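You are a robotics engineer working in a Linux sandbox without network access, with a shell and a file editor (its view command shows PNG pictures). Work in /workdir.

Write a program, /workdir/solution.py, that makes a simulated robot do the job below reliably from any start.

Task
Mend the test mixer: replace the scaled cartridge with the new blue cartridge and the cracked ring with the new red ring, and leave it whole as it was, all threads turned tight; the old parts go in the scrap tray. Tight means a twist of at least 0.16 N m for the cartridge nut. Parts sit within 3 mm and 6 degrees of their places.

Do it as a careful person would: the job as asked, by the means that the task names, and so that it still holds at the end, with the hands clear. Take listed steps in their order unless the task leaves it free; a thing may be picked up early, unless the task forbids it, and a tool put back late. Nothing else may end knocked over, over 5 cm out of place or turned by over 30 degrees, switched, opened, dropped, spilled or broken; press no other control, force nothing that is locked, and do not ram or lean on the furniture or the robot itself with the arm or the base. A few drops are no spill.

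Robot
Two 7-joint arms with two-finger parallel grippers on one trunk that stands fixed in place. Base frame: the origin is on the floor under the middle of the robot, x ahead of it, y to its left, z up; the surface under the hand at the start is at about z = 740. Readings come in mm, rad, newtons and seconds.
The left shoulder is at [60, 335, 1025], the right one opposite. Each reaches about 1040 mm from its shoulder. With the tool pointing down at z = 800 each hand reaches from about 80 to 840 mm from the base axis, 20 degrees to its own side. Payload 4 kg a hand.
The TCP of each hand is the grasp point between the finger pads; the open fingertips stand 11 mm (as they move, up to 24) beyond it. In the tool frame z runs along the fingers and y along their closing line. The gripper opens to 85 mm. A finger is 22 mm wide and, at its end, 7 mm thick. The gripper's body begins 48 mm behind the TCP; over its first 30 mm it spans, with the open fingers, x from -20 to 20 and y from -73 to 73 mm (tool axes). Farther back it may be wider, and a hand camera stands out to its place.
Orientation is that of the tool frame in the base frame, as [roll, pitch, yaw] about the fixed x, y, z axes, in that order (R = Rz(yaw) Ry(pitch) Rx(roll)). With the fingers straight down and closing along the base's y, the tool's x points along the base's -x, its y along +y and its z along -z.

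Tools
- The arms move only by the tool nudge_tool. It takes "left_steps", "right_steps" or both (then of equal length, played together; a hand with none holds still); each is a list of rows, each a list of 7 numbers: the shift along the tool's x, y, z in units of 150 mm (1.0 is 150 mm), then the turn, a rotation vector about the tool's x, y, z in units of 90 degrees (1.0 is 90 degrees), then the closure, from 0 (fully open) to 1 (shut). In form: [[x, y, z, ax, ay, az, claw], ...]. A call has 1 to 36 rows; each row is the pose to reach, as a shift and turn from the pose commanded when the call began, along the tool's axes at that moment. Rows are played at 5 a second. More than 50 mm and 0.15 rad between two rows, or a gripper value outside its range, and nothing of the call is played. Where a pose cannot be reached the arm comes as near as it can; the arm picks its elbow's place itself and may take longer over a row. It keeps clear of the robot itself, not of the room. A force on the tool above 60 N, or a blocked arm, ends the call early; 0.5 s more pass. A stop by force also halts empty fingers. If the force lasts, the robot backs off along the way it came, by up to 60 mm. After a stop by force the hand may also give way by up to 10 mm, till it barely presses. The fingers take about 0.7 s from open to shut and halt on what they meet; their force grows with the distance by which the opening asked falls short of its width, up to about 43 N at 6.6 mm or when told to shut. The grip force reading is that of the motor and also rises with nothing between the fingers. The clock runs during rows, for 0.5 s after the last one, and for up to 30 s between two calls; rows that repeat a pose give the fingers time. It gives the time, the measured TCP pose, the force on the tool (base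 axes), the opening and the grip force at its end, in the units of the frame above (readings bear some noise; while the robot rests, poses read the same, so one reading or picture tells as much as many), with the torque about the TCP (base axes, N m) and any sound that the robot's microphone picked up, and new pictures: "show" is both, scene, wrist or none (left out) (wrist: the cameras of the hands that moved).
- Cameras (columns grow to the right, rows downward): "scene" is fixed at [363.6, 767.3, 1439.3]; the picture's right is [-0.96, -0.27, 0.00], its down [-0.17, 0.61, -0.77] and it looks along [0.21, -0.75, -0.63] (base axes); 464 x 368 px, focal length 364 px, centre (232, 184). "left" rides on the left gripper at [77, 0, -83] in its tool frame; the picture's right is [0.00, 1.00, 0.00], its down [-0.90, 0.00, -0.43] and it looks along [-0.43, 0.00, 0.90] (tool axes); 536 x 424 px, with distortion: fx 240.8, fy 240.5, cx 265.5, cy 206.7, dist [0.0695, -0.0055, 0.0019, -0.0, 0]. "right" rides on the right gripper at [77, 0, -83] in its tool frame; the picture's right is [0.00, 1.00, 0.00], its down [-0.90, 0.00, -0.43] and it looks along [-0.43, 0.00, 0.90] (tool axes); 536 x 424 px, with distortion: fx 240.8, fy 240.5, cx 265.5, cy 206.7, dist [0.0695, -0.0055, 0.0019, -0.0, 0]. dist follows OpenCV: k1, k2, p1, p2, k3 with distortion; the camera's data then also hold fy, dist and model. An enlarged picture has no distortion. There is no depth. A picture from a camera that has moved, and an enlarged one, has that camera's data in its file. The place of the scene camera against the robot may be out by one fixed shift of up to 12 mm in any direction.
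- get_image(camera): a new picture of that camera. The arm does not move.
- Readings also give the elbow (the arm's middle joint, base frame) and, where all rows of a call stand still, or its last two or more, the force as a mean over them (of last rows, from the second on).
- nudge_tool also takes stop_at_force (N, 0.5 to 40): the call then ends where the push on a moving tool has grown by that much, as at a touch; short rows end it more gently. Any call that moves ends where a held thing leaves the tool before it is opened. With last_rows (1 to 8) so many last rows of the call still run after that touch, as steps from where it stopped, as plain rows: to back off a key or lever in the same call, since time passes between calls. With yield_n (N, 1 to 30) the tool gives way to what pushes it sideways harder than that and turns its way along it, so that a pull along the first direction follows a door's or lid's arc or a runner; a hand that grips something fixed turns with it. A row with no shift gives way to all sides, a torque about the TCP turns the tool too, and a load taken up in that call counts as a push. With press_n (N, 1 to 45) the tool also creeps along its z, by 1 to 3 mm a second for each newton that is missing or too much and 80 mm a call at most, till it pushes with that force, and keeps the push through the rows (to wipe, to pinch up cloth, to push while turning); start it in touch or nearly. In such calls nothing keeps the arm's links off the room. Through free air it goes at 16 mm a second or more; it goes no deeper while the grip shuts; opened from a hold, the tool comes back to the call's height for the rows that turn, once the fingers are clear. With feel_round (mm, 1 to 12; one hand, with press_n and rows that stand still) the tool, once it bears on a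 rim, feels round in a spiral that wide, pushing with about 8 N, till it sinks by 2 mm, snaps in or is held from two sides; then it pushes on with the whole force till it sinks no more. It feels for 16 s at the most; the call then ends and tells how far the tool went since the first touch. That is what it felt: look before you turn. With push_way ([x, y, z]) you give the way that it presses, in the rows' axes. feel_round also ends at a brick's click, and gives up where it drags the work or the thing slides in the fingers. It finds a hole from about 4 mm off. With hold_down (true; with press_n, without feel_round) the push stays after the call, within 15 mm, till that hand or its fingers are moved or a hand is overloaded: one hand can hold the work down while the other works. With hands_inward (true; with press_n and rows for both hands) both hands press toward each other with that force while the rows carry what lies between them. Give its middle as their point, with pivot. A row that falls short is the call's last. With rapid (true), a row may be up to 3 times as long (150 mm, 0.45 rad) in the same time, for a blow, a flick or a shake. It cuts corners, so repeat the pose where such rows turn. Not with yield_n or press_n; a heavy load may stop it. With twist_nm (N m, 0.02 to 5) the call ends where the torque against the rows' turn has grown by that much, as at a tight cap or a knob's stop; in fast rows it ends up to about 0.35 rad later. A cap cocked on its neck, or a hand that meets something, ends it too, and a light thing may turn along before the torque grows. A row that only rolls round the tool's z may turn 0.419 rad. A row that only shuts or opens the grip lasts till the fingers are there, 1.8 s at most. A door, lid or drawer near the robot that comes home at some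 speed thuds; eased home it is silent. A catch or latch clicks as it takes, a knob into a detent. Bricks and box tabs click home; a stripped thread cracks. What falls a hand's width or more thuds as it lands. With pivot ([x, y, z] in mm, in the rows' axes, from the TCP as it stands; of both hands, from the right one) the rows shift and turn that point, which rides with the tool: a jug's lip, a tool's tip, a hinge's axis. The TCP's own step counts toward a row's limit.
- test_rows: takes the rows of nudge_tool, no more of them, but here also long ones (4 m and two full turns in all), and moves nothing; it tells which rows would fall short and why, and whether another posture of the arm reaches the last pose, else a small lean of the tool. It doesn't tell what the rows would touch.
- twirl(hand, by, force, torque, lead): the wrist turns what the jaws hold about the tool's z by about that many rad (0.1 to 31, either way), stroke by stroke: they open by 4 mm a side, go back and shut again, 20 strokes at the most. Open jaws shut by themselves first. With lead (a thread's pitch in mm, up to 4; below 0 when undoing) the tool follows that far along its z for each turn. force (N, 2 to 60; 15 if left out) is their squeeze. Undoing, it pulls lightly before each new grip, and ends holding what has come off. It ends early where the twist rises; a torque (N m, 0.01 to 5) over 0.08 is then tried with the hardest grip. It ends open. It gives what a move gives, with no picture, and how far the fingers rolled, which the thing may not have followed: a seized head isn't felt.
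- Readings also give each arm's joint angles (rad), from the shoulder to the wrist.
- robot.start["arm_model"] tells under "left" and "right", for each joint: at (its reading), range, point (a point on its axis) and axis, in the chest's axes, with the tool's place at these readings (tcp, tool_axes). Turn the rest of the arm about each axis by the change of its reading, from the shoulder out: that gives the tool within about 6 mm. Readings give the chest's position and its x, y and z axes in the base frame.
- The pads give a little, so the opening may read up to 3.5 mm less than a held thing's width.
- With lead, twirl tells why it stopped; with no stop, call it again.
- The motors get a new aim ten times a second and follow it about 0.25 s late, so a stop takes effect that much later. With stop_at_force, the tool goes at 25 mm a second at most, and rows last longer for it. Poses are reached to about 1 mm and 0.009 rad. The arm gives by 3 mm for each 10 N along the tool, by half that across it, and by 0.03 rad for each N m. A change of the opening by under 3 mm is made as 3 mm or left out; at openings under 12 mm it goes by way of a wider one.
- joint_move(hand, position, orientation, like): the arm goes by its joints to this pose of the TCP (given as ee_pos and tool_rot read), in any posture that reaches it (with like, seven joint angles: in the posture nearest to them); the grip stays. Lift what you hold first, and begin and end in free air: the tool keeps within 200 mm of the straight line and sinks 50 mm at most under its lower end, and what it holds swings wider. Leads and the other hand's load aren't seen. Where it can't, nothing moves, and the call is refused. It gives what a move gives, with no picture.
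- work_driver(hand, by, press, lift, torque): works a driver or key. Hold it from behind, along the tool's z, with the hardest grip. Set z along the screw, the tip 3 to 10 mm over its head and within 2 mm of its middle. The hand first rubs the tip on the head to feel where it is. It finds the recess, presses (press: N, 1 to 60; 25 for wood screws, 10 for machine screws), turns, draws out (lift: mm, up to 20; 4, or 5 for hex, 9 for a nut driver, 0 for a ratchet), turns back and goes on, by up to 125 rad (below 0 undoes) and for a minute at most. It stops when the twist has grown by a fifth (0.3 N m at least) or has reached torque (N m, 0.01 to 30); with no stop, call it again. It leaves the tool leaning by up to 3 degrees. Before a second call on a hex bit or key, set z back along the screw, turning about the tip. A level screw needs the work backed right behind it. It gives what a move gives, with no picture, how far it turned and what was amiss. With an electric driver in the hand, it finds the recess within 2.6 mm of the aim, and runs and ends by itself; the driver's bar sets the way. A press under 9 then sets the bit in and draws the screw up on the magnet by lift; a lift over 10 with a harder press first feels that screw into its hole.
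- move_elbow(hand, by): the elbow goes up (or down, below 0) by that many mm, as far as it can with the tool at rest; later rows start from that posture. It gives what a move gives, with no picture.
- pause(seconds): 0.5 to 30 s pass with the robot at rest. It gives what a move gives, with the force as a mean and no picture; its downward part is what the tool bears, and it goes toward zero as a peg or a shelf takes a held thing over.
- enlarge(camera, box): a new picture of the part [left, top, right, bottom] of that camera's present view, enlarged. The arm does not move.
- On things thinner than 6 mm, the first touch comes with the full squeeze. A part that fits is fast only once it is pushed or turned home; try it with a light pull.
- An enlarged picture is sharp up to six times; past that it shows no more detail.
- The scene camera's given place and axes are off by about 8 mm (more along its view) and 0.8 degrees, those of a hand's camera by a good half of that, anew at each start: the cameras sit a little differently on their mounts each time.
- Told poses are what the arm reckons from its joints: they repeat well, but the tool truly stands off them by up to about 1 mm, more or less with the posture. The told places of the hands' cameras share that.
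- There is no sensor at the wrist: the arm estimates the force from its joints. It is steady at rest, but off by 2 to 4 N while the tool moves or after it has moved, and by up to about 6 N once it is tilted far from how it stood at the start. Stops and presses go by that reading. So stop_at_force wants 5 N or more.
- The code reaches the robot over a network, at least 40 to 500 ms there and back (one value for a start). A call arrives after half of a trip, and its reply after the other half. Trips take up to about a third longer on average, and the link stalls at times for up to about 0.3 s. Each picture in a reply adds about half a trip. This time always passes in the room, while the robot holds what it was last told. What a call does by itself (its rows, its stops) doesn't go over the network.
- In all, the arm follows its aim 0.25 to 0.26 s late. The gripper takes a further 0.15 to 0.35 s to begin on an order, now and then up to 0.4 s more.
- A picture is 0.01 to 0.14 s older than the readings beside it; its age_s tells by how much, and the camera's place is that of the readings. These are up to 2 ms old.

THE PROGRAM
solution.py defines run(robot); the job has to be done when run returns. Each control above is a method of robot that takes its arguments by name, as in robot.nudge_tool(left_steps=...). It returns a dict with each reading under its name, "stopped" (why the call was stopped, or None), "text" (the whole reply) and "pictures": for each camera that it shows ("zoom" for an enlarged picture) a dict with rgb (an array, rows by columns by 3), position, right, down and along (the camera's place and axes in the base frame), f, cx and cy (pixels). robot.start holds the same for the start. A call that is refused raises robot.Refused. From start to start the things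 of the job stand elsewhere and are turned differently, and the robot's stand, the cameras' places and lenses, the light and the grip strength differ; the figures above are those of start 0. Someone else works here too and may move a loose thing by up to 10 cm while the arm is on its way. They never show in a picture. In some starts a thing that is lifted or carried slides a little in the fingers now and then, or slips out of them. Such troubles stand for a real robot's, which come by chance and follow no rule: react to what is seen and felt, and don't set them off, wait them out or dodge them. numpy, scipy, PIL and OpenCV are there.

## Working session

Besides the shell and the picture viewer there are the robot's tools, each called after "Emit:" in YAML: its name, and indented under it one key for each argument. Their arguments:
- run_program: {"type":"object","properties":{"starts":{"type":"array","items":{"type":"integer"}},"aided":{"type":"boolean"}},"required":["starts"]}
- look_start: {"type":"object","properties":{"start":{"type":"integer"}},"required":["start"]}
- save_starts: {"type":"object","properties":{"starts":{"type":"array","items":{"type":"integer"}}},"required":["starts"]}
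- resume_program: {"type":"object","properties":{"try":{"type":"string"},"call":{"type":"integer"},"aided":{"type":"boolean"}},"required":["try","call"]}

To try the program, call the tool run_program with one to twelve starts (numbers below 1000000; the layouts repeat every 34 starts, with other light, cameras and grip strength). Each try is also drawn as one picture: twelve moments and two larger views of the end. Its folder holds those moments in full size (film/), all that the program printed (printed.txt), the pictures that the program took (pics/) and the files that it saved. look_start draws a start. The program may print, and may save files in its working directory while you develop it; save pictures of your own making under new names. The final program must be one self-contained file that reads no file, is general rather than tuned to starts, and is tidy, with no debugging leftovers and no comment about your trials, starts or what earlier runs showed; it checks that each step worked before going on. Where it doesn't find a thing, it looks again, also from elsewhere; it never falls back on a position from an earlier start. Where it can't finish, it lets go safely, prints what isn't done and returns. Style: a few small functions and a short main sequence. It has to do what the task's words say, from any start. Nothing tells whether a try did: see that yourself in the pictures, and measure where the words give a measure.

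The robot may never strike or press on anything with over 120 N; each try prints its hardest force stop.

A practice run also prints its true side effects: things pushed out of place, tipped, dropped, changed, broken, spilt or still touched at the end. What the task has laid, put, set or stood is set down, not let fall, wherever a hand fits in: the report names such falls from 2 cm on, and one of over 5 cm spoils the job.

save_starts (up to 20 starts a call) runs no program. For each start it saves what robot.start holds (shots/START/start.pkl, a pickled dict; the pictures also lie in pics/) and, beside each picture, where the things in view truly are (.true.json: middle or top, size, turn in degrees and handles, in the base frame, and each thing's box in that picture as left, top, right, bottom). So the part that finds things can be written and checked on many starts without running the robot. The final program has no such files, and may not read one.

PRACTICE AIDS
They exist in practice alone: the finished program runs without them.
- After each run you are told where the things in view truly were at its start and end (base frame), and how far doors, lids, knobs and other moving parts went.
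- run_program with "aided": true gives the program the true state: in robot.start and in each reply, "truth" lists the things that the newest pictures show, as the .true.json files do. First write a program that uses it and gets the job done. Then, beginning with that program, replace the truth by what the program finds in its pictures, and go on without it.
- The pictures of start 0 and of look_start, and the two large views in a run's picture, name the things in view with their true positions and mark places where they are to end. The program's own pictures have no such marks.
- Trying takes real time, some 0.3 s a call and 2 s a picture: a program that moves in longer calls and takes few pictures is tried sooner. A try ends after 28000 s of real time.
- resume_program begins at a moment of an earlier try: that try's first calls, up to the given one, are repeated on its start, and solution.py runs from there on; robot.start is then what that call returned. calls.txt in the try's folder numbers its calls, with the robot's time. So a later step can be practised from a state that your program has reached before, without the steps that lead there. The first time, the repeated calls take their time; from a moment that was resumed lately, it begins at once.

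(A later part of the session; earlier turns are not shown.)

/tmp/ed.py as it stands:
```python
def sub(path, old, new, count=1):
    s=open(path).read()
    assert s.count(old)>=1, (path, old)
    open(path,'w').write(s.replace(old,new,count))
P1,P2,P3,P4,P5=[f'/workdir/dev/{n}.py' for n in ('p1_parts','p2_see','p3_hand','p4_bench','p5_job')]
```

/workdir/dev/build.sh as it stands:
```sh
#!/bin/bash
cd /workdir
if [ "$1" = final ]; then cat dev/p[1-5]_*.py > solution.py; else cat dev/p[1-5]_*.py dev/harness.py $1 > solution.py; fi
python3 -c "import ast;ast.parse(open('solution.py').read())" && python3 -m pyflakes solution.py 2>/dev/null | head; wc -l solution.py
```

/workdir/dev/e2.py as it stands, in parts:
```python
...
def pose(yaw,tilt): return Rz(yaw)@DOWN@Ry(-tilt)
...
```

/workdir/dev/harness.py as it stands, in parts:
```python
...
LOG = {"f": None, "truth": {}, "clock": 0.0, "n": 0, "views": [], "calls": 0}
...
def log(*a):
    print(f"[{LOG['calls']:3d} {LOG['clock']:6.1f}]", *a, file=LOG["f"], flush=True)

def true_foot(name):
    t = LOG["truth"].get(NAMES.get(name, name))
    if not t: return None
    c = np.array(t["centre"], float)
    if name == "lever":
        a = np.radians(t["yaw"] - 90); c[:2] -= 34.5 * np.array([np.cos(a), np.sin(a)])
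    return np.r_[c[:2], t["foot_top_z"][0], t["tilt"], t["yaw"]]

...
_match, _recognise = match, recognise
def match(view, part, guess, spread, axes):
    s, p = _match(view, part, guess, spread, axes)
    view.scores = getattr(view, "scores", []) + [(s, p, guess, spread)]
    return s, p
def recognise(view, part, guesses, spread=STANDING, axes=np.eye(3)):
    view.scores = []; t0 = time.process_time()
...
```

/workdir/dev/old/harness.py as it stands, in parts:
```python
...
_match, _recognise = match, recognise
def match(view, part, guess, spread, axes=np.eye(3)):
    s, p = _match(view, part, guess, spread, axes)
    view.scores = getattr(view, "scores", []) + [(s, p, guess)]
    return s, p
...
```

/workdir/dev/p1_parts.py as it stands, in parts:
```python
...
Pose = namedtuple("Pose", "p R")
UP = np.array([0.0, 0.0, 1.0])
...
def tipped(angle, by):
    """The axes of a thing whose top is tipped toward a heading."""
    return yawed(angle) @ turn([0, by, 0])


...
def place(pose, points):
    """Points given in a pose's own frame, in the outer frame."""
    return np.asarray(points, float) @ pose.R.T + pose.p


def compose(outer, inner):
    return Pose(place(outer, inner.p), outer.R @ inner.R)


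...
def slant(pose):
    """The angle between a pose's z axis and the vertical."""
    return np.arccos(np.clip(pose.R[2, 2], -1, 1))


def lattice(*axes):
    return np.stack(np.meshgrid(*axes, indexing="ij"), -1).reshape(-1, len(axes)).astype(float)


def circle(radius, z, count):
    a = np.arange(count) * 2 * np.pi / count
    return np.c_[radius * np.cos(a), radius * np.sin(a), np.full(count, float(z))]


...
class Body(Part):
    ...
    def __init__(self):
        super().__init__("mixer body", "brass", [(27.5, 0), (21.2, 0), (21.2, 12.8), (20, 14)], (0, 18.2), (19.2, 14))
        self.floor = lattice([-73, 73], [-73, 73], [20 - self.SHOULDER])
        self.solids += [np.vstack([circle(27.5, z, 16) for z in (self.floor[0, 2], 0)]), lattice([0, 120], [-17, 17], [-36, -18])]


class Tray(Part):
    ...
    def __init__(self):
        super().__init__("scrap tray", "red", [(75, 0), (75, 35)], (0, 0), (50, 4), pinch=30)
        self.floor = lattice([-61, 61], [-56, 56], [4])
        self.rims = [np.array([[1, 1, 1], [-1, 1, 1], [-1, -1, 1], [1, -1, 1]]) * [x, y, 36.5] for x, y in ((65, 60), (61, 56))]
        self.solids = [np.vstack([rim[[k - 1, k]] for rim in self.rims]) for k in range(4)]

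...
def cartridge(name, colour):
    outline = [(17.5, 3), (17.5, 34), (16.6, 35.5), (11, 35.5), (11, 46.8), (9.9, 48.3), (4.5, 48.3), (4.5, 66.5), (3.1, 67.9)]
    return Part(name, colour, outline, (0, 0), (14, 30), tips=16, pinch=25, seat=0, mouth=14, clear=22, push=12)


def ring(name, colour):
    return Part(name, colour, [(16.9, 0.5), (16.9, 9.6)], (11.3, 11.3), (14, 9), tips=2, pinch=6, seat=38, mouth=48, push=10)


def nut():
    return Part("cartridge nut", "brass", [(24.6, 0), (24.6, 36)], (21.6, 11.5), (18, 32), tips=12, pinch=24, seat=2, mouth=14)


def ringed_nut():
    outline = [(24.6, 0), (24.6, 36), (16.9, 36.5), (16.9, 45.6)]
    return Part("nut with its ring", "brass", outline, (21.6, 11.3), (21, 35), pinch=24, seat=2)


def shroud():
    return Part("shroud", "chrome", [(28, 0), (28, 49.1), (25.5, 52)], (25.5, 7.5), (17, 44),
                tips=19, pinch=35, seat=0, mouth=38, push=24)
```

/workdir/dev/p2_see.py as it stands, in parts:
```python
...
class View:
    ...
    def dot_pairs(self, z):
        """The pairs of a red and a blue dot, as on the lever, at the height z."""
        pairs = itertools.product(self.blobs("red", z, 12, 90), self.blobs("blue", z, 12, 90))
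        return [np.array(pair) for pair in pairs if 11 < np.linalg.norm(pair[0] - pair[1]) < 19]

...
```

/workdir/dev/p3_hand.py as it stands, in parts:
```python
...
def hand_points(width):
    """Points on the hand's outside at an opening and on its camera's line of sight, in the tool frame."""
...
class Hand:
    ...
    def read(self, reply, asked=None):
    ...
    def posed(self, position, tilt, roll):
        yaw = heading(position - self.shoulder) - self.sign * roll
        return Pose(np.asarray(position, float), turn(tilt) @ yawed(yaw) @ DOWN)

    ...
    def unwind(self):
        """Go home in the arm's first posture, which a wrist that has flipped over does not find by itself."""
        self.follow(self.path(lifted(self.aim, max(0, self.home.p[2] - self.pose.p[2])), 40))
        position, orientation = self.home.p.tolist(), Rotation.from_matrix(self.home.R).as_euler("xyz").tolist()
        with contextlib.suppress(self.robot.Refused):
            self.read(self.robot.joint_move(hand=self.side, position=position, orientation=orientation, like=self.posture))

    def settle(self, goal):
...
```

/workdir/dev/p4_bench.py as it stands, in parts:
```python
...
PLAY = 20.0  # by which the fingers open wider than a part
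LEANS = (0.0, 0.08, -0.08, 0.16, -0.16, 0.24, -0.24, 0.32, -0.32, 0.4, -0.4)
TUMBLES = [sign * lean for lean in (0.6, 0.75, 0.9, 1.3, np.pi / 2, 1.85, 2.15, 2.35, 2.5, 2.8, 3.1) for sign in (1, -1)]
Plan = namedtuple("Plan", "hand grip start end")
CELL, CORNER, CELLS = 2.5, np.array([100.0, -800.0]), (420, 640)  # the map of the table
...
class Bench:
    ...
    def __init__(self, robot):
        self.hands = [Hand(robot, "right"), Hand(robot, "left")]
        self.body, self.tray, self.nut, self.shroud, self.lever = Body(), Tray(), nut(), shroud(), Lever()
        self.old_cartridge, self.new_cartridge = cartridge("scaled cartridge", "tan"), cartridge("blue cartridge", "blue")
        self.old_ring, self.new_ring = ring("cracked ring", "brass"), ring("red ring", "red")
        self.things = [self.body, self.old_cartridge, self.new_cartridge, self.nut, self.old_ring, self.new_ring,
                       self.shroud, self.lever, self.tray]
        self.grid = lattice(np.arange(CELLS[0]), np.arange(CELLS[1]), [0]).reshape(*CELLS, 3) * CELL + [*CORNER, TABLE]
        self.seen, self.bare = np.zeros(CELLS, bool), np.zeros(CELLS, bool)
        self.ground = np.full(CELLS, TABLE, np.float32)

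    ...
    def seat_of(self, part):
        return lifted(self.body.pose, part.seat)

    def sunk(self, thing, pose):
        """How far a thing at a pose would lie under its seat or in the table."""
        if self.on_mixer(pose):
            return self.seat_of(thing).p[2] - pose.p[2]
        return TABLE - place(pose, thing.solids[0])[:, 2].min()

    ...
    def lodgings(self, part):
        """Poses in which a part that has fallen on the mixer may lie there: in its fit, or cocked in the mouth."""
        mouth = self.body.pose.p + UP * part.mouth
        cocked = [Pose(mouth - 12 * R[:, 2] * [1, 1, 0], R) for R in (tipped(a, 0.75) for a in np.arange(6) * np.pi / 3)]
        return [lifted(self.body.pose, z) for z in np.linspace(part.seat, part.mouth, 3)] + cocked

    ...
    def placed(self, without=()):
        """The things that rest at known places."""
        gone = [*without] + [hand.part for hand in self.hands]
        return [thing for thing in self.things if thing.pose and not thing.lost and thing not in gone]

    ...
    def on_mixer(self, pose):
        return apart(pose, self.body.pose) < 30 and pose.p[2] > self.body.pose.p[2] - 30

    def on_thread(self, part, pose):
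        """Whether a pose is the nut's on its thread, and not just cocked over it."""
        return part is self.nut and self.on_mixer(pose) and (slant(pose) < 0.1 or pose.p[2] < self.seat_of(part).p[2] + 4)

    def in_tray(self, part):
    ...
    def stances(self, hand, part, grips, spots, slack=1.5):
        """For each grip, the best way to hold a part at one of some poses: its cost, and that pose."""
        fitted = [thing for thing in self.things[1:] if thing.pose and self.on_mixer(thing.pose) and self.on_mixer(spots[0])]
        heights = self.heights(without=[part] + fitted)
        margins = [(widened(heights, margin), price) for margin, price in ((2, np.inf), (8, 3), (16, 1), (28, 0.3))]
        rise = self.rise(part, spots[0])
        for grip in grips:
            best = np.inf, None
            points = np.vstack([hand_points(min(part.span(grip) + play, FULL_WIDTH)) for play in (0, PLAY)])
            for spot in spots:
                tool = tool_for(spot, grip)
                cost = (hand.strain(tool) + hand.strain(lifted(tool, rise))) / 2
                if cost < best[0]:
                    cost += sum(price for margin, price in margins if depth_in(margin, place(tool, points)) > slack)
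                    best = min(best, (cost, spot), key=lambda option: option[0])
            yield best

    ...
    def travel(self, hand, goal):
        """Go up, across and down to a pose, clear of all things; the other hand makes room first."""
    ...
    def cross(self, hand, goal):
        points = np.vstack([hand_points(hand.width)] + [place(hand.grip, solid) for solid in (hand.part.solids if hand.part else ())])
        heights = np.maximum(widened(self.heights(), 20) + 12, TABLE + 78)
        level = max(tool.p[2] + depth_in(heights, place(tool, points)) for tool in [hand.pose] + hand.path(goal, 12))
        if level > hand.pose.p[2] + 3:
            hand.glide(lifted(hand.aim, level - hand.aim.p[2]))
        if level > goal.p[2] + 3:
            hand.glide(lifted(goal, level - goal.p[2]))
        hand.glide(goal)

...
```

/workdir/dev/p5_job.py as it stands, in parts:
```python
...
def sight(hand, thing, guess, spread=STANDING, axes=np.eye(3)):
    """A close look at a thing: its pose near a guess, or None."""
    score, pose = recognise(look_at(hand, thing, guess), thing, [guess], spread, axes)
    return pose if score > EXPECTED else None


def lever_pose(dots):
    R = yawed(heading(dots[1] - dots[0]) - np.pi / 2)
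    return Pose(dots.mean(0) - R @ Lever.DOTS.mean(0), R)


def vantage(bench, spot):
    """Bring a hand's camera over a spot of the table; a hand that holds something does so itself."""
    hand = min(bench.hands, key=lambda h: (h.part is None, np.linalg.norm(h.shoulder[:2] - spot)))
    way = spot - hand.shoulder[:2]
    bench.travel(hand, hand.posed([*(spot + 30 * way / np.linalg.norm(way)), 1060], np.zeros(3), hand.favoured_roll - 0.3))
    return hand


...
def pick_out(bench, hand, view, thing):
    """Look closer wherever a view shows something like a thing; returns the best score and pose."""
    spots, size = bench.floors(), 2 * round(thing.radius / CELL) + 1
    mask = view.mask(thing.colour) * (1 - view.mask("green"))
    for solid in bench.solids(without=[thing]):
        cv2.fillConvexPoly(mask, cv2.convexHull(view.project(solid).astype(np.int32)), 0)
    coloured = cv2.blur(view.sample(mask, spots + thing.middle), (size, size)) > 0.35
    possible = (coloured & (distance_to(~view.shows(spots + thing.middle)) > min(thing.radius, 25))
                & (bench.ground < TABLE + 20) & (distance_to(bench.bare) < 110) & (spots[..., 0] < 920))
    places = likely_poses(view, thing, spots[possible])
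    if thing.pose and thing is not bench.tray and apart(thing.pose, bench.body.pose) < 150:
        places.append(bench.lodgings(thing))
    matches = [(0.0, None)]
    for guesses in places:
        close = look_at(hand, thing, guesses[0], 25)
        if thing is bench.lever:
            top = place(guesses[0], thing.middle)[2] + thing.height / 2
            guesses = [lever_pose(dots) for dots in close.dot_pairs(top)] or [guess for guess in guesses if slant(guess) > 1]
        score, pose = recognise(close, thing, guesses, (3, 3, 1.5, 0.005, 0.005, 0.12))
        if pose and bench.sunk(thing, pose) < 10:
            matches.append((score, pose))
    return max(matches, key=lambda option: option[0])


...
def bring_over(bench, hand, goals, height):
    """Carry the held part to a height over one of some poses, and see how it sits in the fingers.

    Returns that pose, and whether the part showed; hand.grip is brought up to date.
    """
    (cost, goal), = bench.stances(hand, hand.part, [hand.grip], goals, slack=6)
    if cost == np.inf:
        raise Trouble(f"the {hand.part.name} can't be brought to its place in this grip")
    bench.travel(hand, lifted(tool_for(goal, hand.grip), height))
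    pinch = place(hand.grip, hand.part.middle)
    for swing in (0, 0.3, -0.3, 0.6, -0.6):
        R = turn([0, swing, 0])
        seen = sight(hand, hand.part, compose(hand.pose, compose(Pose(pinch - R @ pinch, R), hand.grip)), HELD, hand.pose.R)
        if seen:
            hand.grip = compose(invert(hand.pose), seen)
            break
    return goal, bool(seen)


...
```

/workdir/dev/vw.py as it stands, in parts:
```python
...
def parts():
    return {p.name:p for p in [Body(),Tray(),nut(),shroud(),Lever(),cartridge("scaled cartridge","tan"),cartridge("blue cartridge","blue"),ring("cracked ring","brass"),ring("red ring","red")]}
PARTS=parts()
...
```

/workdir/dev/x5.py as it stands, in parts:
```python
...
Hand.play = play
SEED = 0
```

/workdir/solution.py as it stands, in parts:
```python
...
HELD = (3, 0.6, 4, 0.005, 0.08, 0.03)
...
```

```bash
cd /workdir && cat > /tmp/e3.py <<'EOF'
exec(open('/tmp/ed.py').read())
sub(P1,'''        self.solids += [np.vstack([circle(27.5, z, 16) for z in (self.floor[0, 2], 0)]), lattice([0, 120], [-17, 17], [-36, -18])]
''','''        column = np.vstack([circle(27.5, z, 16) for z in (self.floor[0, 2], 0)])
        self.solids += [column, lattice([0, 120], [-17, 17], [-36, -18])]
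''')
sub(P1,'''        self.rims = [np.array([[1, 1, 1], [-1, 1, 1], [-1, -1, 1], [1, -1, 1]]) * [x, y, 36.5] for x, y in ((65, 60), (61, 56))]
''','''        corners = np.array([[1, 1, 1], [-1, 1, 1], [-1, -1, 1], [1, -1, 1]])
        self.rims = [corners * [65, 60, 36.5], corners * [61, 56, 36.5]]
''')
sub(P1,'''(11, 46.8), (9.9, 48.3), (4.5, 48.3), (4.5, 66.5), (3.1, 67.9)]''','''(11, 46.8), (9.9, 48.3),
               (4.5, 48.3), (4.5, 66.5), (3.1, 67.9)]''')
sub(P1,'''(11.3, 11.3), (14, 9), tips=2,''','''(11.3, 11.3), (14, 9),
                tips=2,''')
sub(P1,'''(21.6, 11.5), (18, 32), tips=12,''','''(21.6, 11.5), (18, 32),
                tips=12,''')
sub(P3,'''            self.read(self.robot.joint_move(hand=self.side, position=position, orientation=orientation, like=self.posture))
''','''            reply = self.robot.joint_move(hand=self.side, position=position, orientation=orientation, like=self.posture)
            self.read(reply)
''')
sub(P4,'''TUMBLES = [sign * lean for lean in (0.6, 0.75, 0.9, 1.3, np.pi / 2, 1.85, 2.15, 2.35, 2.5, 2.8, 3.1) for sign in (1, -1)]
''','''TUMBLES = np.outer((0.6, 0.75, 0.9, 1.3, np.pi / 2, 1.85, 2.15, 2.35, 2.5, 2.8, 3.1), (1, -1)).ravel()
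''')
sub(P4,'''LEANS = (0.0, 0.08, -0.08, 0.16, -0.16, 0.24, -0.24, 0.32, -0.32, 0.4, -0.4)
''','''# The angles between the tool and a part's axis at which it is gripped: standing, and tumbled over.
LEANS = (0.0, 0.08, -0.08, 0.16, -0.16, 0.24, -0.24, 0.32, -0.32, 0.4, -0.4)
''')
sub(P4,'''        self.old_cartridge, self.new_cartridge = cartridge("scaled cartridge", "tan"), cartridge("blue cartridge", "blue")
        self.old_ring, self.new_ring = ring("cracked ring", "brass"), ring("red ring", "red")
''','''        self.old_cartridge, self.old_ring = cartridge("scaled cartridge", "tan"), ring("cracked ring", "brass")
        self.new_cartridge, self.new_ring = cartridge("blue cartridge", "blue"), ring("red ring", "red")
''')
sub(P4,'''        mouth = self.body.pose.p + UP * part.mouth
        cocked = [Pose(mouth - 12 * R[:, 2] * [1, 1, 0], R) for R in (tipped(a, 0.75) for a in np.arange(6) * np.pi / 3)]
''','''        mouth, attitudes = self.body.pose.p + UP * part.mouth, [tipped(a, 0.75) for a in np.arange(6) * np.pi / 3]
        cocked = [Pose(mouth - 12 * R[:, 2] * [1, 1, 0], R) for R in attitudes]
''')
sub(P4,'''        return part is self.nut and self.on_mixer(pose) and (slant(pose) < 0.1 or pose.p[2] < self.seat_of(part).p[2] + 4)
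''','''        return part is self.nut and self.on_mixer(pose) and (slant(pose) < 0.1 or self.sunk(part, pose) > -4)
''')
sub(P4,'''        fitted = [thing for thing in self.things[1:] if thing.pose and self.on_mixer(thing.pose) and self.on_mixer(spots[0])]
        heights = self.heights(without=[part] + fitted)
''','''        fitted = [thing for thing in self.placed(without=[self.body]) if self.on_mixer(thing.pose)]
        heights = self.heights(without=[part, *fitted] if self.on_mixer(spots[0]) else [part])
''')
sub(P4,'''        points = np.vstack([hand_points(hand.width)] + [place(hand.grip, solid) for solid in (hand.part.solids if hand.part else ())])
''','''        load = [place(hand.grip, solid) for solid in hand.part.solids] if hand.part else []
        points = np.vstack([hand_points(hand.width), *load])
''')
sub(P5,'''    bench.travel(hand, hand.posed([*(spot + 30 * way / np.linalg.norm(way)), 1060], np.zeros(3), hand.favoured_roll - 0.3))
''','''    position = np.r_[spot + 30 * way / np.linalg.norm(way), 1060]
    bench.travel(hand, hand.posed(position, np.zeros(3), hand.favoured_roll - 0.3))
''')
sub(P5,'''            top = place(guesses[0], thing.middle)[2] + thing.height / 2
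            guesses = [lever_pose(dots) for dots in close.dot_pairs(top)] or [guess for guess in guesses if slant(guess) > 1]
''','''            pairs = close.dot_pairs(place(guesses[0], thing.middle)[2] + thing.height / 2)
            guesses = [lever_pose(dots) for dots in pairs] or [guess for guess in guesses if slant(guess) > 1]
''')
sub(P5,'''        seen = sight(hand, hand.part, compose(hand.pose, compose(Pose(pinch - R @ pinch, R), hand.grip)), HELD, hand.pose.R)
''','''        swung = compose(Pose(pinch - R @ pinch, R), hand.grip)
        seen = sight(hand, hand.part, compose(hand.pose, swung), HELD, hand.pose.R)
''')
sub('/workdir/dev/harness.py','def match(view, part, guess, spread, axes):','def match(view, part, guess, spread, axes=np.eye(3)):')
sub('/workdir/dev/harness.py','''    return s, p
def recognise''','''    if spread is FITTED:
        t = true_foot("cartridge nut" if "nut" in part.name else part.name)
        log("  base", view.n, part.name, "score %.2f" % s, p.p, *(("ERR", p.p - t[:3]) if t is not None else ()))
        LOG["views"][view.n - 1]["fits"].append(dict(name=part.name, ok=s > 0.42, score=s, pose=tuple(p), guess=tuple(guess), spread=spread, axes=axes, true=t))
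    return s, p
def recognise''')
sub('/workdir/dev/vw.py','nut(),shroud()','nut(),ringed_nut(),shroud()')
sub('/workdir/dev/x5.py','SEED = 0','SEED = 1')
EOF
python3 /tmp/e3.py; awk 'length>120 {print FILENAME": "FNR": "$0}' dev/p[1-5]*.py; dev/build.sh final; python3 -m pyflakes --version
```

```text
1247 solution.py
python3.13: No module named pyflakes
```

Emit:
run_program:
  starts: [110,111,112,113,114,115,116,117,118,119,120,121]
  aided: false

```text
start 110: the program ran to its end; ended at 620 s after 284 calls; force stops 0; side effects: none; picture: runs/028_start110/film.png
truly, at the start (base frame, mm): blue cartridge middle [644.0, -258.0, 774.0], turned 160.0 degrees; red ring middle [797.0, -68.0, 745.0], turned 139.0 degrees; tap shroud middle [680.0, -100.0, 878.0], turned -90.0 degrees; mixer lever middle [646.0, -100.0, 916.0], turned -90.0 degrees; scrap tray top [598.0, 244.0, 744.0], turned -87.0 degrees; scrap tray middle [598.0, 244.0, 757.0], turned -87.0 degrees
truly, at the end (base frame, mm): blue cartridge middle [680.0, -100.0, 886.0], turned 173.0 degrees; red ring middle [680.0, -100.0, 895.0], turned 139.0 degrees; tap shroud middle [680.0, -100.0, 878.0], turned -105.0 degrees; mixer lever middle [646.0, -100.0, 916.0], turned -90.0 degrees; scaled cartridge middle [597.0, 221.0, 777.0], turned -16.0 degrees; cracked ring middle [594.0, 270.0, 749.0], turned 0.0 degrees; scrap tray top [598.0, 244.0, 744.0], turned -87.0 degrees; scrap tray middle [598.0, 244.0, 757.0], turned -87.0 degrees
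The mixer is mended.

start 111: the program ran to its end; ended at 875 s after 371 calls; force stops 0; side effects: none; picture: runs/028_start111/film.png
truly, at the start (base frame, mm): blue cartridge middle [524.0, -323.0, 774.0], turned 109.0 degrees; red ring middle [534.0, -179.0, 745.0], turned 158.0 degrees; tap shroud middle [630.0, -50.0, 878.0], turned -90.0 degrees; mixer lever middle [596.0, -50.0, 916.0], turned -90.0 degrees; scrap tray top [520.0, 296.0, 744.0], turned -58.0 degrees; scrap tray middle [520.0, 296.0, 757.0], turned -58.0 degrees
truly, at the end (base frame, mm): blue cartridge middle [630.0, -50.0, 886.0], turned 134.0 degrees; red ring middle [629.0, -50.0, 895.0], turned -159.0 degrees; tap shroud middle [630.0, -50.0, 878.0], turned -93.0 degrees; mixer lever middle [596.0, -50.0, 916.0], turned -90.0 degrees; scaled cartridge middle [531.0, 274.0, 777.0], turned 30.0 degrees; cracked ring middle [504.0, 315.0, 749.0], turned 12.0 degrees; scrap tray top [520.0, 296.0, 744.0], turned -58.0 degrees; scrap tray middle [520.0, 296.0, 757.0], turned -58.0 degrees
Trouble: the cartridge nut is not where it was set.
Trouble: the cartridge nut is not where it was set.
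The mixer is mended.

start 112: the program ran to its end; ended at 836 s after 363 calls; force stops 0; side effects: none; picture: runs/028_start112/film.png
truly, at the start (base frame, mm): blue cartridge middle [625.0, -237.0, 774.0], turned -91.0 degrees; red ring middle [484.0, -379.0, 745.0], turned -154.0 degrees; tap shroud middle [630.0, -50.0, 878.0], turned -90.0 degrees; mixer lever middle [596.0, -50.0, 916.0], turned -90.0 degrees; scrap tray top [491.0, 276.0, 744.0], turned -73.0 degrees; scrap tray middle [491.0, 276.0, 757.0], turned -73.0 degrees
truly, at the end (base frame, mm): blue cartridge middle [630.0, -50.0, 886.0], turned -71.0 degrees; tap shroud middle [630.0, -50.0, 878.0], turned -74.0 degrees; mixer lever middle [596.0, -50.0, 916.0], turned -90.0 degrees; scaled cartridge middle [495.0, 251.0, 777.0], turned 13.0 degrees; cracked ring middle [481.0, 299.0, 749.0], turned -2.0 degrees; scrap tray top [491.0, 276.0, 744.0], turned -73.0 degrees; scrap tray middle [491.0, 276.0, 757.0], turned -73.0 degrees
Trouble: the cartridge nut is not where it was set.
The mixer is mended.

start 113: the program ran to its end; ended at 331 s after 180 calls; force stops 0; side effects: none; picture: runs/028_start113/film.png
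truly, at the start (base frame, mm): blue cartridge middle [513.0, -140.0, 774.0], turned -122.0 degrees; red ring middle [677.0, -240.0, 745.0], turned -113.0 degrees; tap shroud middle [680.0, -100.0, 878.0], turned -90.0 degrees; mixer lever middle [645.0, -100.0, 916.0], turned -90.0 degrees; scrap tray top [604.0, 288.0, 744.0], turned -108.0 degrees; scrap tray middle [604.0, 288.0, 757.0], turned -108.0 degrees
truly, at the end (base frame, mm): blue cartridge middle [439.0, 100.0, 774.0], turned -77.0 degrees; red ring middle [677.0, -240.0, 745.0], turned -113.0 degrees; cartridge nut middle [574.0, -82.0, 758.0], turned 69.0 degrees; tap shroud middle [419.0, -40.0, 766.0], turned -66.0 degrees; mixer lever middle [470.0, -322.0, 752.0], turned -121.0 degrees; scaled cartridge middle [681.0, -101.0, 886.0], turned -90.0 degrees; cracked ring middle [604.0, 307.0, 749.0], turned -29.0 degrees; scrap tray top [604.0, 288.0, 744.0], turned -108.0 degrees; scrap tray middle [604.0, 288.0, 757.0], turned -108.0 degrees
Trouble: the cartridge nut slipped out of the fingers.
Trouble: the cartridge nut can't be stood on the table.
Trouble: the cartridge nut can't be stood on the table.
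Trouble: the cartridge nut can't be stood on the table.
Not done: take the nut off; put the scaled cartridge in the tray; fit the blue cartridge; screw the nut tight; fit the red ring; fit the shroud; fit the lever; see that the old parts are in the tray

start 114: the program ran to its end; ended at 708 s after 303 calls; force stops 0; side effects: none; picture: runs/028_start114/film.png
truly, at the start (base frame, mm): blue cartridge middle [614.0, -349.0, 774.0], turned -83.0 degrees; red ring middle [675.0, -359.0, 745.0], turned 71.0 degrees; tap shroud middle [680.0, -100.0, 878.0], turned -90.0 degrees; mixer lever middle [646.0, -100.0, 916.0], turned -90.0 degrees; scrap tray top [707.0, 200.0, 744.0], turned -120.0 degrees
truly, at the end (base frame, mm): blue cartridge middle [680.0, -99.0, 886.0], turned -52.0 degrees; red ring middle [680.0, -99.0, 895.0], turned 102.0 degrees; tap shroud middle [680.0, -100.0, 878.0], turned -93.0 degrees; mixer lever middle [646.0, -101.0, 916.0], turned -88.0 degrees; scaled cartridge middle [714.0, 221.0, 777.0], turned -30.0 degrees; cracked ring middle [690.0, 177.0, 749.0], turned -30.0 degrees; scrap tray top [707.0, 200.0, 744.0], turned -120.0 degrees; scrap tray middle [707.0, 200.0, 757.0], turned -120.0 degrees
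Trouble: the fingers missed the shroud, or caught more.
The mixer is mended.

start 115: the program ran to its end; ended at 692 s after 291 calls; force stops 0; side effects: none; picture: runs/028_start115/film.png
truly, at the start (base frame, mm): blue cartridge middle [629.0, -188.0, 774.0], turned 178.0 degrees; red ring middle [494.0, 6.0, 745.0], turned -126.0 degrees; tap shroud middle [630.0, 0.0, 878.0], turned -90.0 degrees; mixer lever middle [595.0, 0.0, 916.0], turned -90.0 degrees; scrap tray top [733.0, 261.0, 744.0], turned -94.0 degrees
truly, at the end (base frame, mm): blue cartridge middle [630.0, 0.0, 886.0], turned -165.0 degrees; red ring middle [630.0, 0.0, 895.0], turned -127.0 degrees; tap shroud middle [630.0, 0.0, 878.0], turned -105.0 degrees; mixer lever middle [595.0, 0.0, 916.0], turned -90.0 degrees; scaled cartridge middle [727.0, 235.0, 777.0], turned -26.0 degrees; cracked ring middle [731.0, 285.0, 749.0], turned -30.0 degrees; scrap tray top [733.0, 261.0, 744.0], turned -94.0 degrees; scrap tray middle [733.0, 261.0, 757.0], turned -94.0 degrees
The mixer is mended.

start 116: the program ran to its end; ended at 611 s after 288 calls; force stops 0; side effects: none; picture: runs/028_start116/film.png
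truly, at the start (base frame, mm): blue cartridge middle [615.0, -167.0, 774.0], turned 71.0 degrees; red ring middle [728.0, -356.0, 745.0], turned 34.0 degrees; tap shroud middle [630.0, -50.0, 878.0], turned -90.0 degrees; mixer lever middle [596.0, -50.0, 916.0], turned -90.0 degrees; scrap tray top [627.0, 294.0, 744.0], turned -106.0 degrees; scrap tray middle [627.0, 294.0, 757.0], turned -106.0 degrees
truly, at the end (base frame, mm): blue cartridge middle [630.0, -49.0, 886.0], turned 95.0 degrees; red ring middle [630.0, -49.0, 895.0], turned 66.0 degrees; tap shroud middle [630.0, -50.0, 878.0], turned -75.0 degrees; mixer lever middle [596.0, -50.0, 916.0], turned -90.0 degrees; scaled cartridge middle [630.0, 315.0, 777.0], turned -28.0 degrees; cracked ring middle [616.0, 267.0, 749.0], turned -32.0 degrees; scrap tray top [627.0, 294.0, 744.0], turned -106.0 degrees; scrap tray middle [627.0, 294.0, 757.0], turned -106.0 degrees
The mixer is mended.

start 117: the program ran to its end; ended at 637 s after 301 calls; force stops 0; side effects: none; picture: runs/028_start117/film.png
truly, at the start (base frame, mm): blue cartridge middle [760.0, -190.0, 774.0], turned -42.0 degrees; red ring middle [545.0, -277.0, 745.0], turned 56.0 degrees; tap shroud middle [630.0, -50.0, 878.0], turned -90.0 degrees; mixer lever middle [595.0, -50.0, 916.0], turned -90.0 degrees; scrap tray top [520.0, 246.0, 744.0], turned -107.0 degrees; scrap tray middle [520.0, 246.0, 757.0], turned -107.0 degrees
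truly, at the end (base frame, mm): blue cartridge middle [630.0, -50.0, 886.0], turned -26.0 degrees; red ring middle [630.0, -50.0, 895.0], turned 66.0 degrees; tap shroud middle [630.0, -50.0, 878.0], turned -77.0 degrees; mixer lever middle [596.0, -51.0, 916.0], turned -89.0 degrees; scaled cartridge middle [524.0, 268.0, 777.0], turned -29.0 degrees; cracked ring middle [510.0, 220.0, 749.0], turned -165.0 degrees; scrap tray top [520.0, 246.0, 744.0], turned -107.0 degrees; scrap tray middle [520.0, 246.0, 757.0], turned -107.0 degrees
Trouble: the shroud does not show where it should be.
The mixer is mended.

start 118: the program ran to its end; ended at 632 s after 298 calls; force stops 0; side effects: none; picture: runs/028_start118/film.png
truly, at the start (base frame, mm): blue cartridge middle [554.0, -30.0, 774.0], turned -129.0 degrees; red ring middle [656.0, -60.0, 745.0], turned -177.0 degrees; tap shroud middle [680.0, 50.0, 878.0], turned -90.0 degrees; mixer lever middle [645.0, 50.0, 916.0], turned -90.0 degrees; scrap tray top [746.0, 322.0, 744.0], turned -120.0 degrees
truly, at the end (base frame, mm): blue cartridge middle [680.0, 50.0, 886.0], turned -179.0 degrees; red ring middle [680.0, 51.0, 895.0], turned 119.0 degrees; tap shroud middle [680.0, 50.0, 878.0], turned -87.0 degrees; mixer lever middle [645.0, 50.0, 916.0], turned -90.0 degrees; scaled cartridge middle [754.0, 343.0, 777.0], turned -59.0 degrees; cracked ring middle [729.0, 301.0, 749.0], turned -61.0 degrees; scrap tray top [746.0, 322.0, 744.0], turned -120.0 degrees; scrap tray middle [746.0, 322.0, 757.0], turned -120.0 degrees
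The mixer is mended.

start 119: the program ran to its end; ended at 902 s after 389 calls; force stops 0; side effects: none; picture: runs/028_start119/film.png
truly, at the start (base frame, mm): blue cartridge middle [447.0, -64.0, 774.0], turned 104.0 degrees; red ring middle [556.0, -346.0, 745.0], turned -172.0 degrees; tap shroud middle [630.0, 0.0, 878.0], turned -90.0 degrees; mixer lever middle [595.0, 0.0, 916.0], turned -90.0 degrees; scrap tray top [520.0, 271.0, 744.0], turned -90.0 degrees
truly, at the end (base frame, mm): blue cartridge middle [630.0, 0.0, 886.0], turned 88.0 degrees; red ring middle [630.0, 0.0, 895.0], turned -140.0 degrees; tap shroud middle [630.0, 0.0, 878.0], turned -107.0 degrees; mixer lever middle [596.0, 0.0, 916.0], turned -89.0 degrees; scaled cartridge middle [519.0, 243.0, 777.0], turned -27.0 degrees; cracked ring middle [519.0, 293.0, 749.0], turned -27.0 degrees; scrap tray top [520.0, 271.0, 744.0], turned -90.0 degrees; scrap tray middle [520.0, 271.0, 757.0], turned -90.0 degrees
Trouble: the lever slipped out of the fingers.
Trouble: the cartridge nut is not where it was set.
The mixer is mended.

start 120: the program ran to its end; ended at 588 s after 284 calls; force stops 0; side effects: none; picture: runs/028_start120/film.png
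truly, at the start (base frame, mm): blue cartridge middle [568.0, -150.0, 774.0], turned -135.0 degrees; red ring middle [446.0, -174.0, 745.0], turned -30.0 degrees; tap shroud middle [680.0, -100.0, 878.0], turned -90.0 degrees; mixer lever middle [646.0, -100.0, 916.0], turned -90.0 degrees; scrap tray top [579.0, 192.0, 744.0], turned -111.0 degrees; scrap tray middle [579.0, 192.0, 757.0], turned -111.0 degrees
truly, at the end (base frame, mm): blue cartridge middle [680.0, -100.0, 886.0], turned 130.0 degrees; red ring middle [679.0, -99.0, 895.0], turned -31.0 degrees; tap shroud middle [680.0, -100.0, 878.0], turned -94.0 degrees; mixer lever middle [646.0, -100.0, 916.0], turned -89.0 degrees; scaled cartridge middle [585.0, 217.0, 777.0], turned -162.0 degrees; cracked ring middle [566.0, 171.0, 749.0], turned -167.0 degrees; scrap tray top [579.0, 192.0, 744.0], turned -111.0 degrees; scrap tray middle [579.0, 192.0, 757.0], turned -111.0 degrees
The mixer is mended.

start 121: the program ran to its end; ended at 689 s after 313 calls; force stops 0; side effects: none; picture: runs/028_start121/film.png
truly, at the start (base frame, mm): blue cartridge middle [551.0, -28.0, 774.0], turned 103.0 degrees; red ring middle [662.0, -405.0, 745.0], turned 161.0 degrees; tap shroud middle [680.0, -50.0, 878.0], turned -90.0 degrees; mixer lever middle [646.0, -50.0, 916.0], turned -90.0 degrees; scrap tray top [537.0, 197.0, 744.0], turned -115.0 degrees; scrap tray middle [537.0, 197.0, 757.0], turned -115.0 degrees
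truly, at the end (base frame, mm): blue cartridge middle [680.0, -49.0, 886.0], turned 131.0 degrees; red ring middle [680.0, -49.0, 895.0], turned 172.0 degrees; tap shroud middle [680.0, -50.0, 878.0], turned -75.0 degrees; mixer lever middle [646.0, -51.0, 916.0], turned -88.0 degrees; scaled cartridge middle [544.0, 221.0, 777.0], turned -163.0 degrees; cracked ring middle [525.0, 177.0, 749.0], turned 178.0 degrees; scrap tray top [537.0, 197.0, 744.0], turned -115.0 degrees; scrap tray middle [537.0, 197.0, 757.0], turned -115.0 degrees
Trouble: the lever slipped out of the fingers.
Trouble: the blue cartridge slipped out of the fingers.
The mixer is mended.
```

```bash
cd /workdir && cp solution.py dev/old/final_028.py && dev/build.sh && ls runs/028_start112/film runs/028_start112/pics | head -30
```

```text
1355 solution.py
runs/028_start112/film:
00_0s.png
01_25s.png
02_63s.png
03_91s.png
04_121s.png
05_174s.png
06_218s.png
07_301s.png
08_425s.png
09_532s.png
10_788s.png
11_836s.png

runs/028_start112/pics:
000_left.json
000_left.png
000_right.json
000_right.png
000_scene.json
000_scene.png
003_zoom.json
003_zoom.png
004_zoom.json
004_zoom.png
007_zoom.json
007_zoom.png
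009_zoom.json
009_zoom.png
012_zoom.json
```

Emit:
run_program:
  starts: [111,112,113,117]
  aided: true

```text
start 111: the program ran to its end; ended at 604 s after 286 calls; force stops 0; side effects: none; picture: runs/029_start111/film.png
truly, at the start (base frame, mm): blue cartridge middle [524.0, -323.0, 774.0], turned 109.0 degrees; red ring middle [534.0, -179.0, 745.0], turned 158.0 degrees; tap shroud middle [630.0, -50.0, 878.0], turned -90.0 degrees; mixer lever middle [596.0, -50.0, 916.0], turned -90.0 degrees; scrap tray top [520.0, 296.0, 744.0], turned -58.0 degrees; scrap tray middle [520.0, 296.0, 757.0], turned -58.0 degrees
truly, at the end (base frame, mm): blue cartridge middle [630.0, -49.0, 886.0], turned 137.0 degrees; red ring middle [629.0, -49.0, 895.0], turned -158.0 degrees; tap shroud middle [630.0, -50.0, 878.0], turned -74.0 degrees; mixer lever middle [596.0, -50.0, 916.0], turned -90.0 degrees; scaled cartridge middle [532.0, 273.0, 777.0], turned 28.0 degrees; cracked ring middle [504.0, 314.0, 749.0], turned 5.0 degrees; scrap tray top [520.0, 296.0, 744.0], turned -58.0 degrees; scrap tray middle [520.0, 296.0, 757.0], turned -58.0 degrees
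The mixer is mended.

start 112: the program ran to its end; ended at 1031 s after 436 calls; force stops 0; side effects: none; picture: runs/029_start112/film.png
truly, at the start (base frame, mm): blue cartridge middle [625.0, -237.0, 774.0], turned -91.0 degrees; red ring middle [484.0, -379.0, 745.0], turned -154.0 degrees; tap shroud middle [630.0, -50.0, 878.0], turned -90.0 degrees; mixer lever middle [596.0, -50.0, 916.0], turned -90.0 degrees; scrap tray top [491.0, 276.0, 744.0], turned -73.0 degrees; scrap tray middle [491.0, 276.0, 757.0], turned -73.0 degrees
truly, at the end (base frame, mm): blue cartridge middle [630.0, -50.0, 886.0], turned -72.0 degrees; tap shroud middle [630.0, -50.0, 878.0], turned -90.0 degrees; mixer lever middle [596.0, -50.0, 916.0], turned -90.0 degrees; scaled cartridge middle [495.0, 251.0, 777.0], turned 24.0 degrees; cracked ring middle [481.0, 297.0, 749.0], turned 13.0 degrees; scrap tray top [491.0, 276.0, 744.0], turned -73.0 degrees; scrap tray middle [491.0, 276.0, 757.0], turned -73.0 degrees
Trouble: the lever slipped out of the fingers.
Trouble: the lever slipped out of the fingers.
Trouble: the cartridge nut is not where it was set.
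Trouble: the lever slipped out of the fingers.
The mixer is mended.

start 113: the program ran to its end; ended at 599 s after 284 calls; force stops 0; side effects: none; picture: runs/029_start113/film.png
truly, at the start (base frame, mm): blue cartridge middle [513.0, -140.0, 774.0], turned -122.0 degrees; red ring middle [677.0, -240.0, 745.0], turned -113.0 degrees; tap shroud middle [680.0, -100.0, 878.0], turned -90.0 degrees; mixer lever middle [645.0, -100.0, 916.0], turned -90.0 degrees; scrap tray top [604.0, 288.0, 744.0], turned -108.0 degrees; scrap tray middle [604.0, 288.0, 757.0], turned -108.0 degrees
truly, at the end (base frame, mm): blue cartridge middle [680.0, -100.0, 886.0], turned -141.0 degrees; red ring middle [681.0, -100.0, 895.0], turned -100.0 degrees; tap shroud middle [680.0, -100.0, 878.0], turned -74.0 degrees; mixer lever middle [646.0, -101.0, 916.0], turned -89.0 degrees; scaled cartridge middle [590.0, 261.0, 777.0], turned -22.0 degrees; cracked ring middle [605.0, 308.0, 749.0], turned -32.0 degrees; scrap tray top [604.0, 288.0, 744.0], turned -108.0 degrees; scrap tray middle [604.0, 288.0, 757.0], turned -108.0 degrees
The mixer is mended.

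start 117: the program ran to its end; ended at 625 s after 286 calls; force stops 0; side effects: none; picture: runs/029_start117/film.png
truly, at the start (base frame, mm): blue cartridge middle [760.0, -190.0, 774.0], turned -42.0 degrees; red ring middle [545.0, -277.0, 745.0], turned 56.0 degrees; tap shroud middle [630.0, -50.0, 878.0], turned -90.0 degrees; mixer lever middle [595.0, -50.0, 916.0], turned -90.0 degrees; scrap tray top [520.0, 246.0, 744.0], turned -107.0 degrees; scrap tray middle [520.0, 246.0, 757.0], turned -107.0 degrees
truly, at the end (base frame, mm): blue cartridge middle [630.0, -50.0, 886.0], turned -27.0 degrees; red ring middle [630.0, -50.0, 895.0], turned 74.0 degrees; tap shroud middle [630.0, -50.0, 878.0], turned -91.0 degrees; mixer lever middle [596.0, -51.0, 916.0], turned -89.0 degrees; scaled cartridge middle [524.0, 268.0, 777.0], turned -28.0 degrees; cracked ring middle [509.0, 220.0, 749.0], turned -166.0 degrees; scrap tray top [520.0, 246.0, 744.0], turned -107.0 degrees; scrap tray middle [520.0, 246.0, 757.0], turned -107.0 degrees
The mixer is mended.
```

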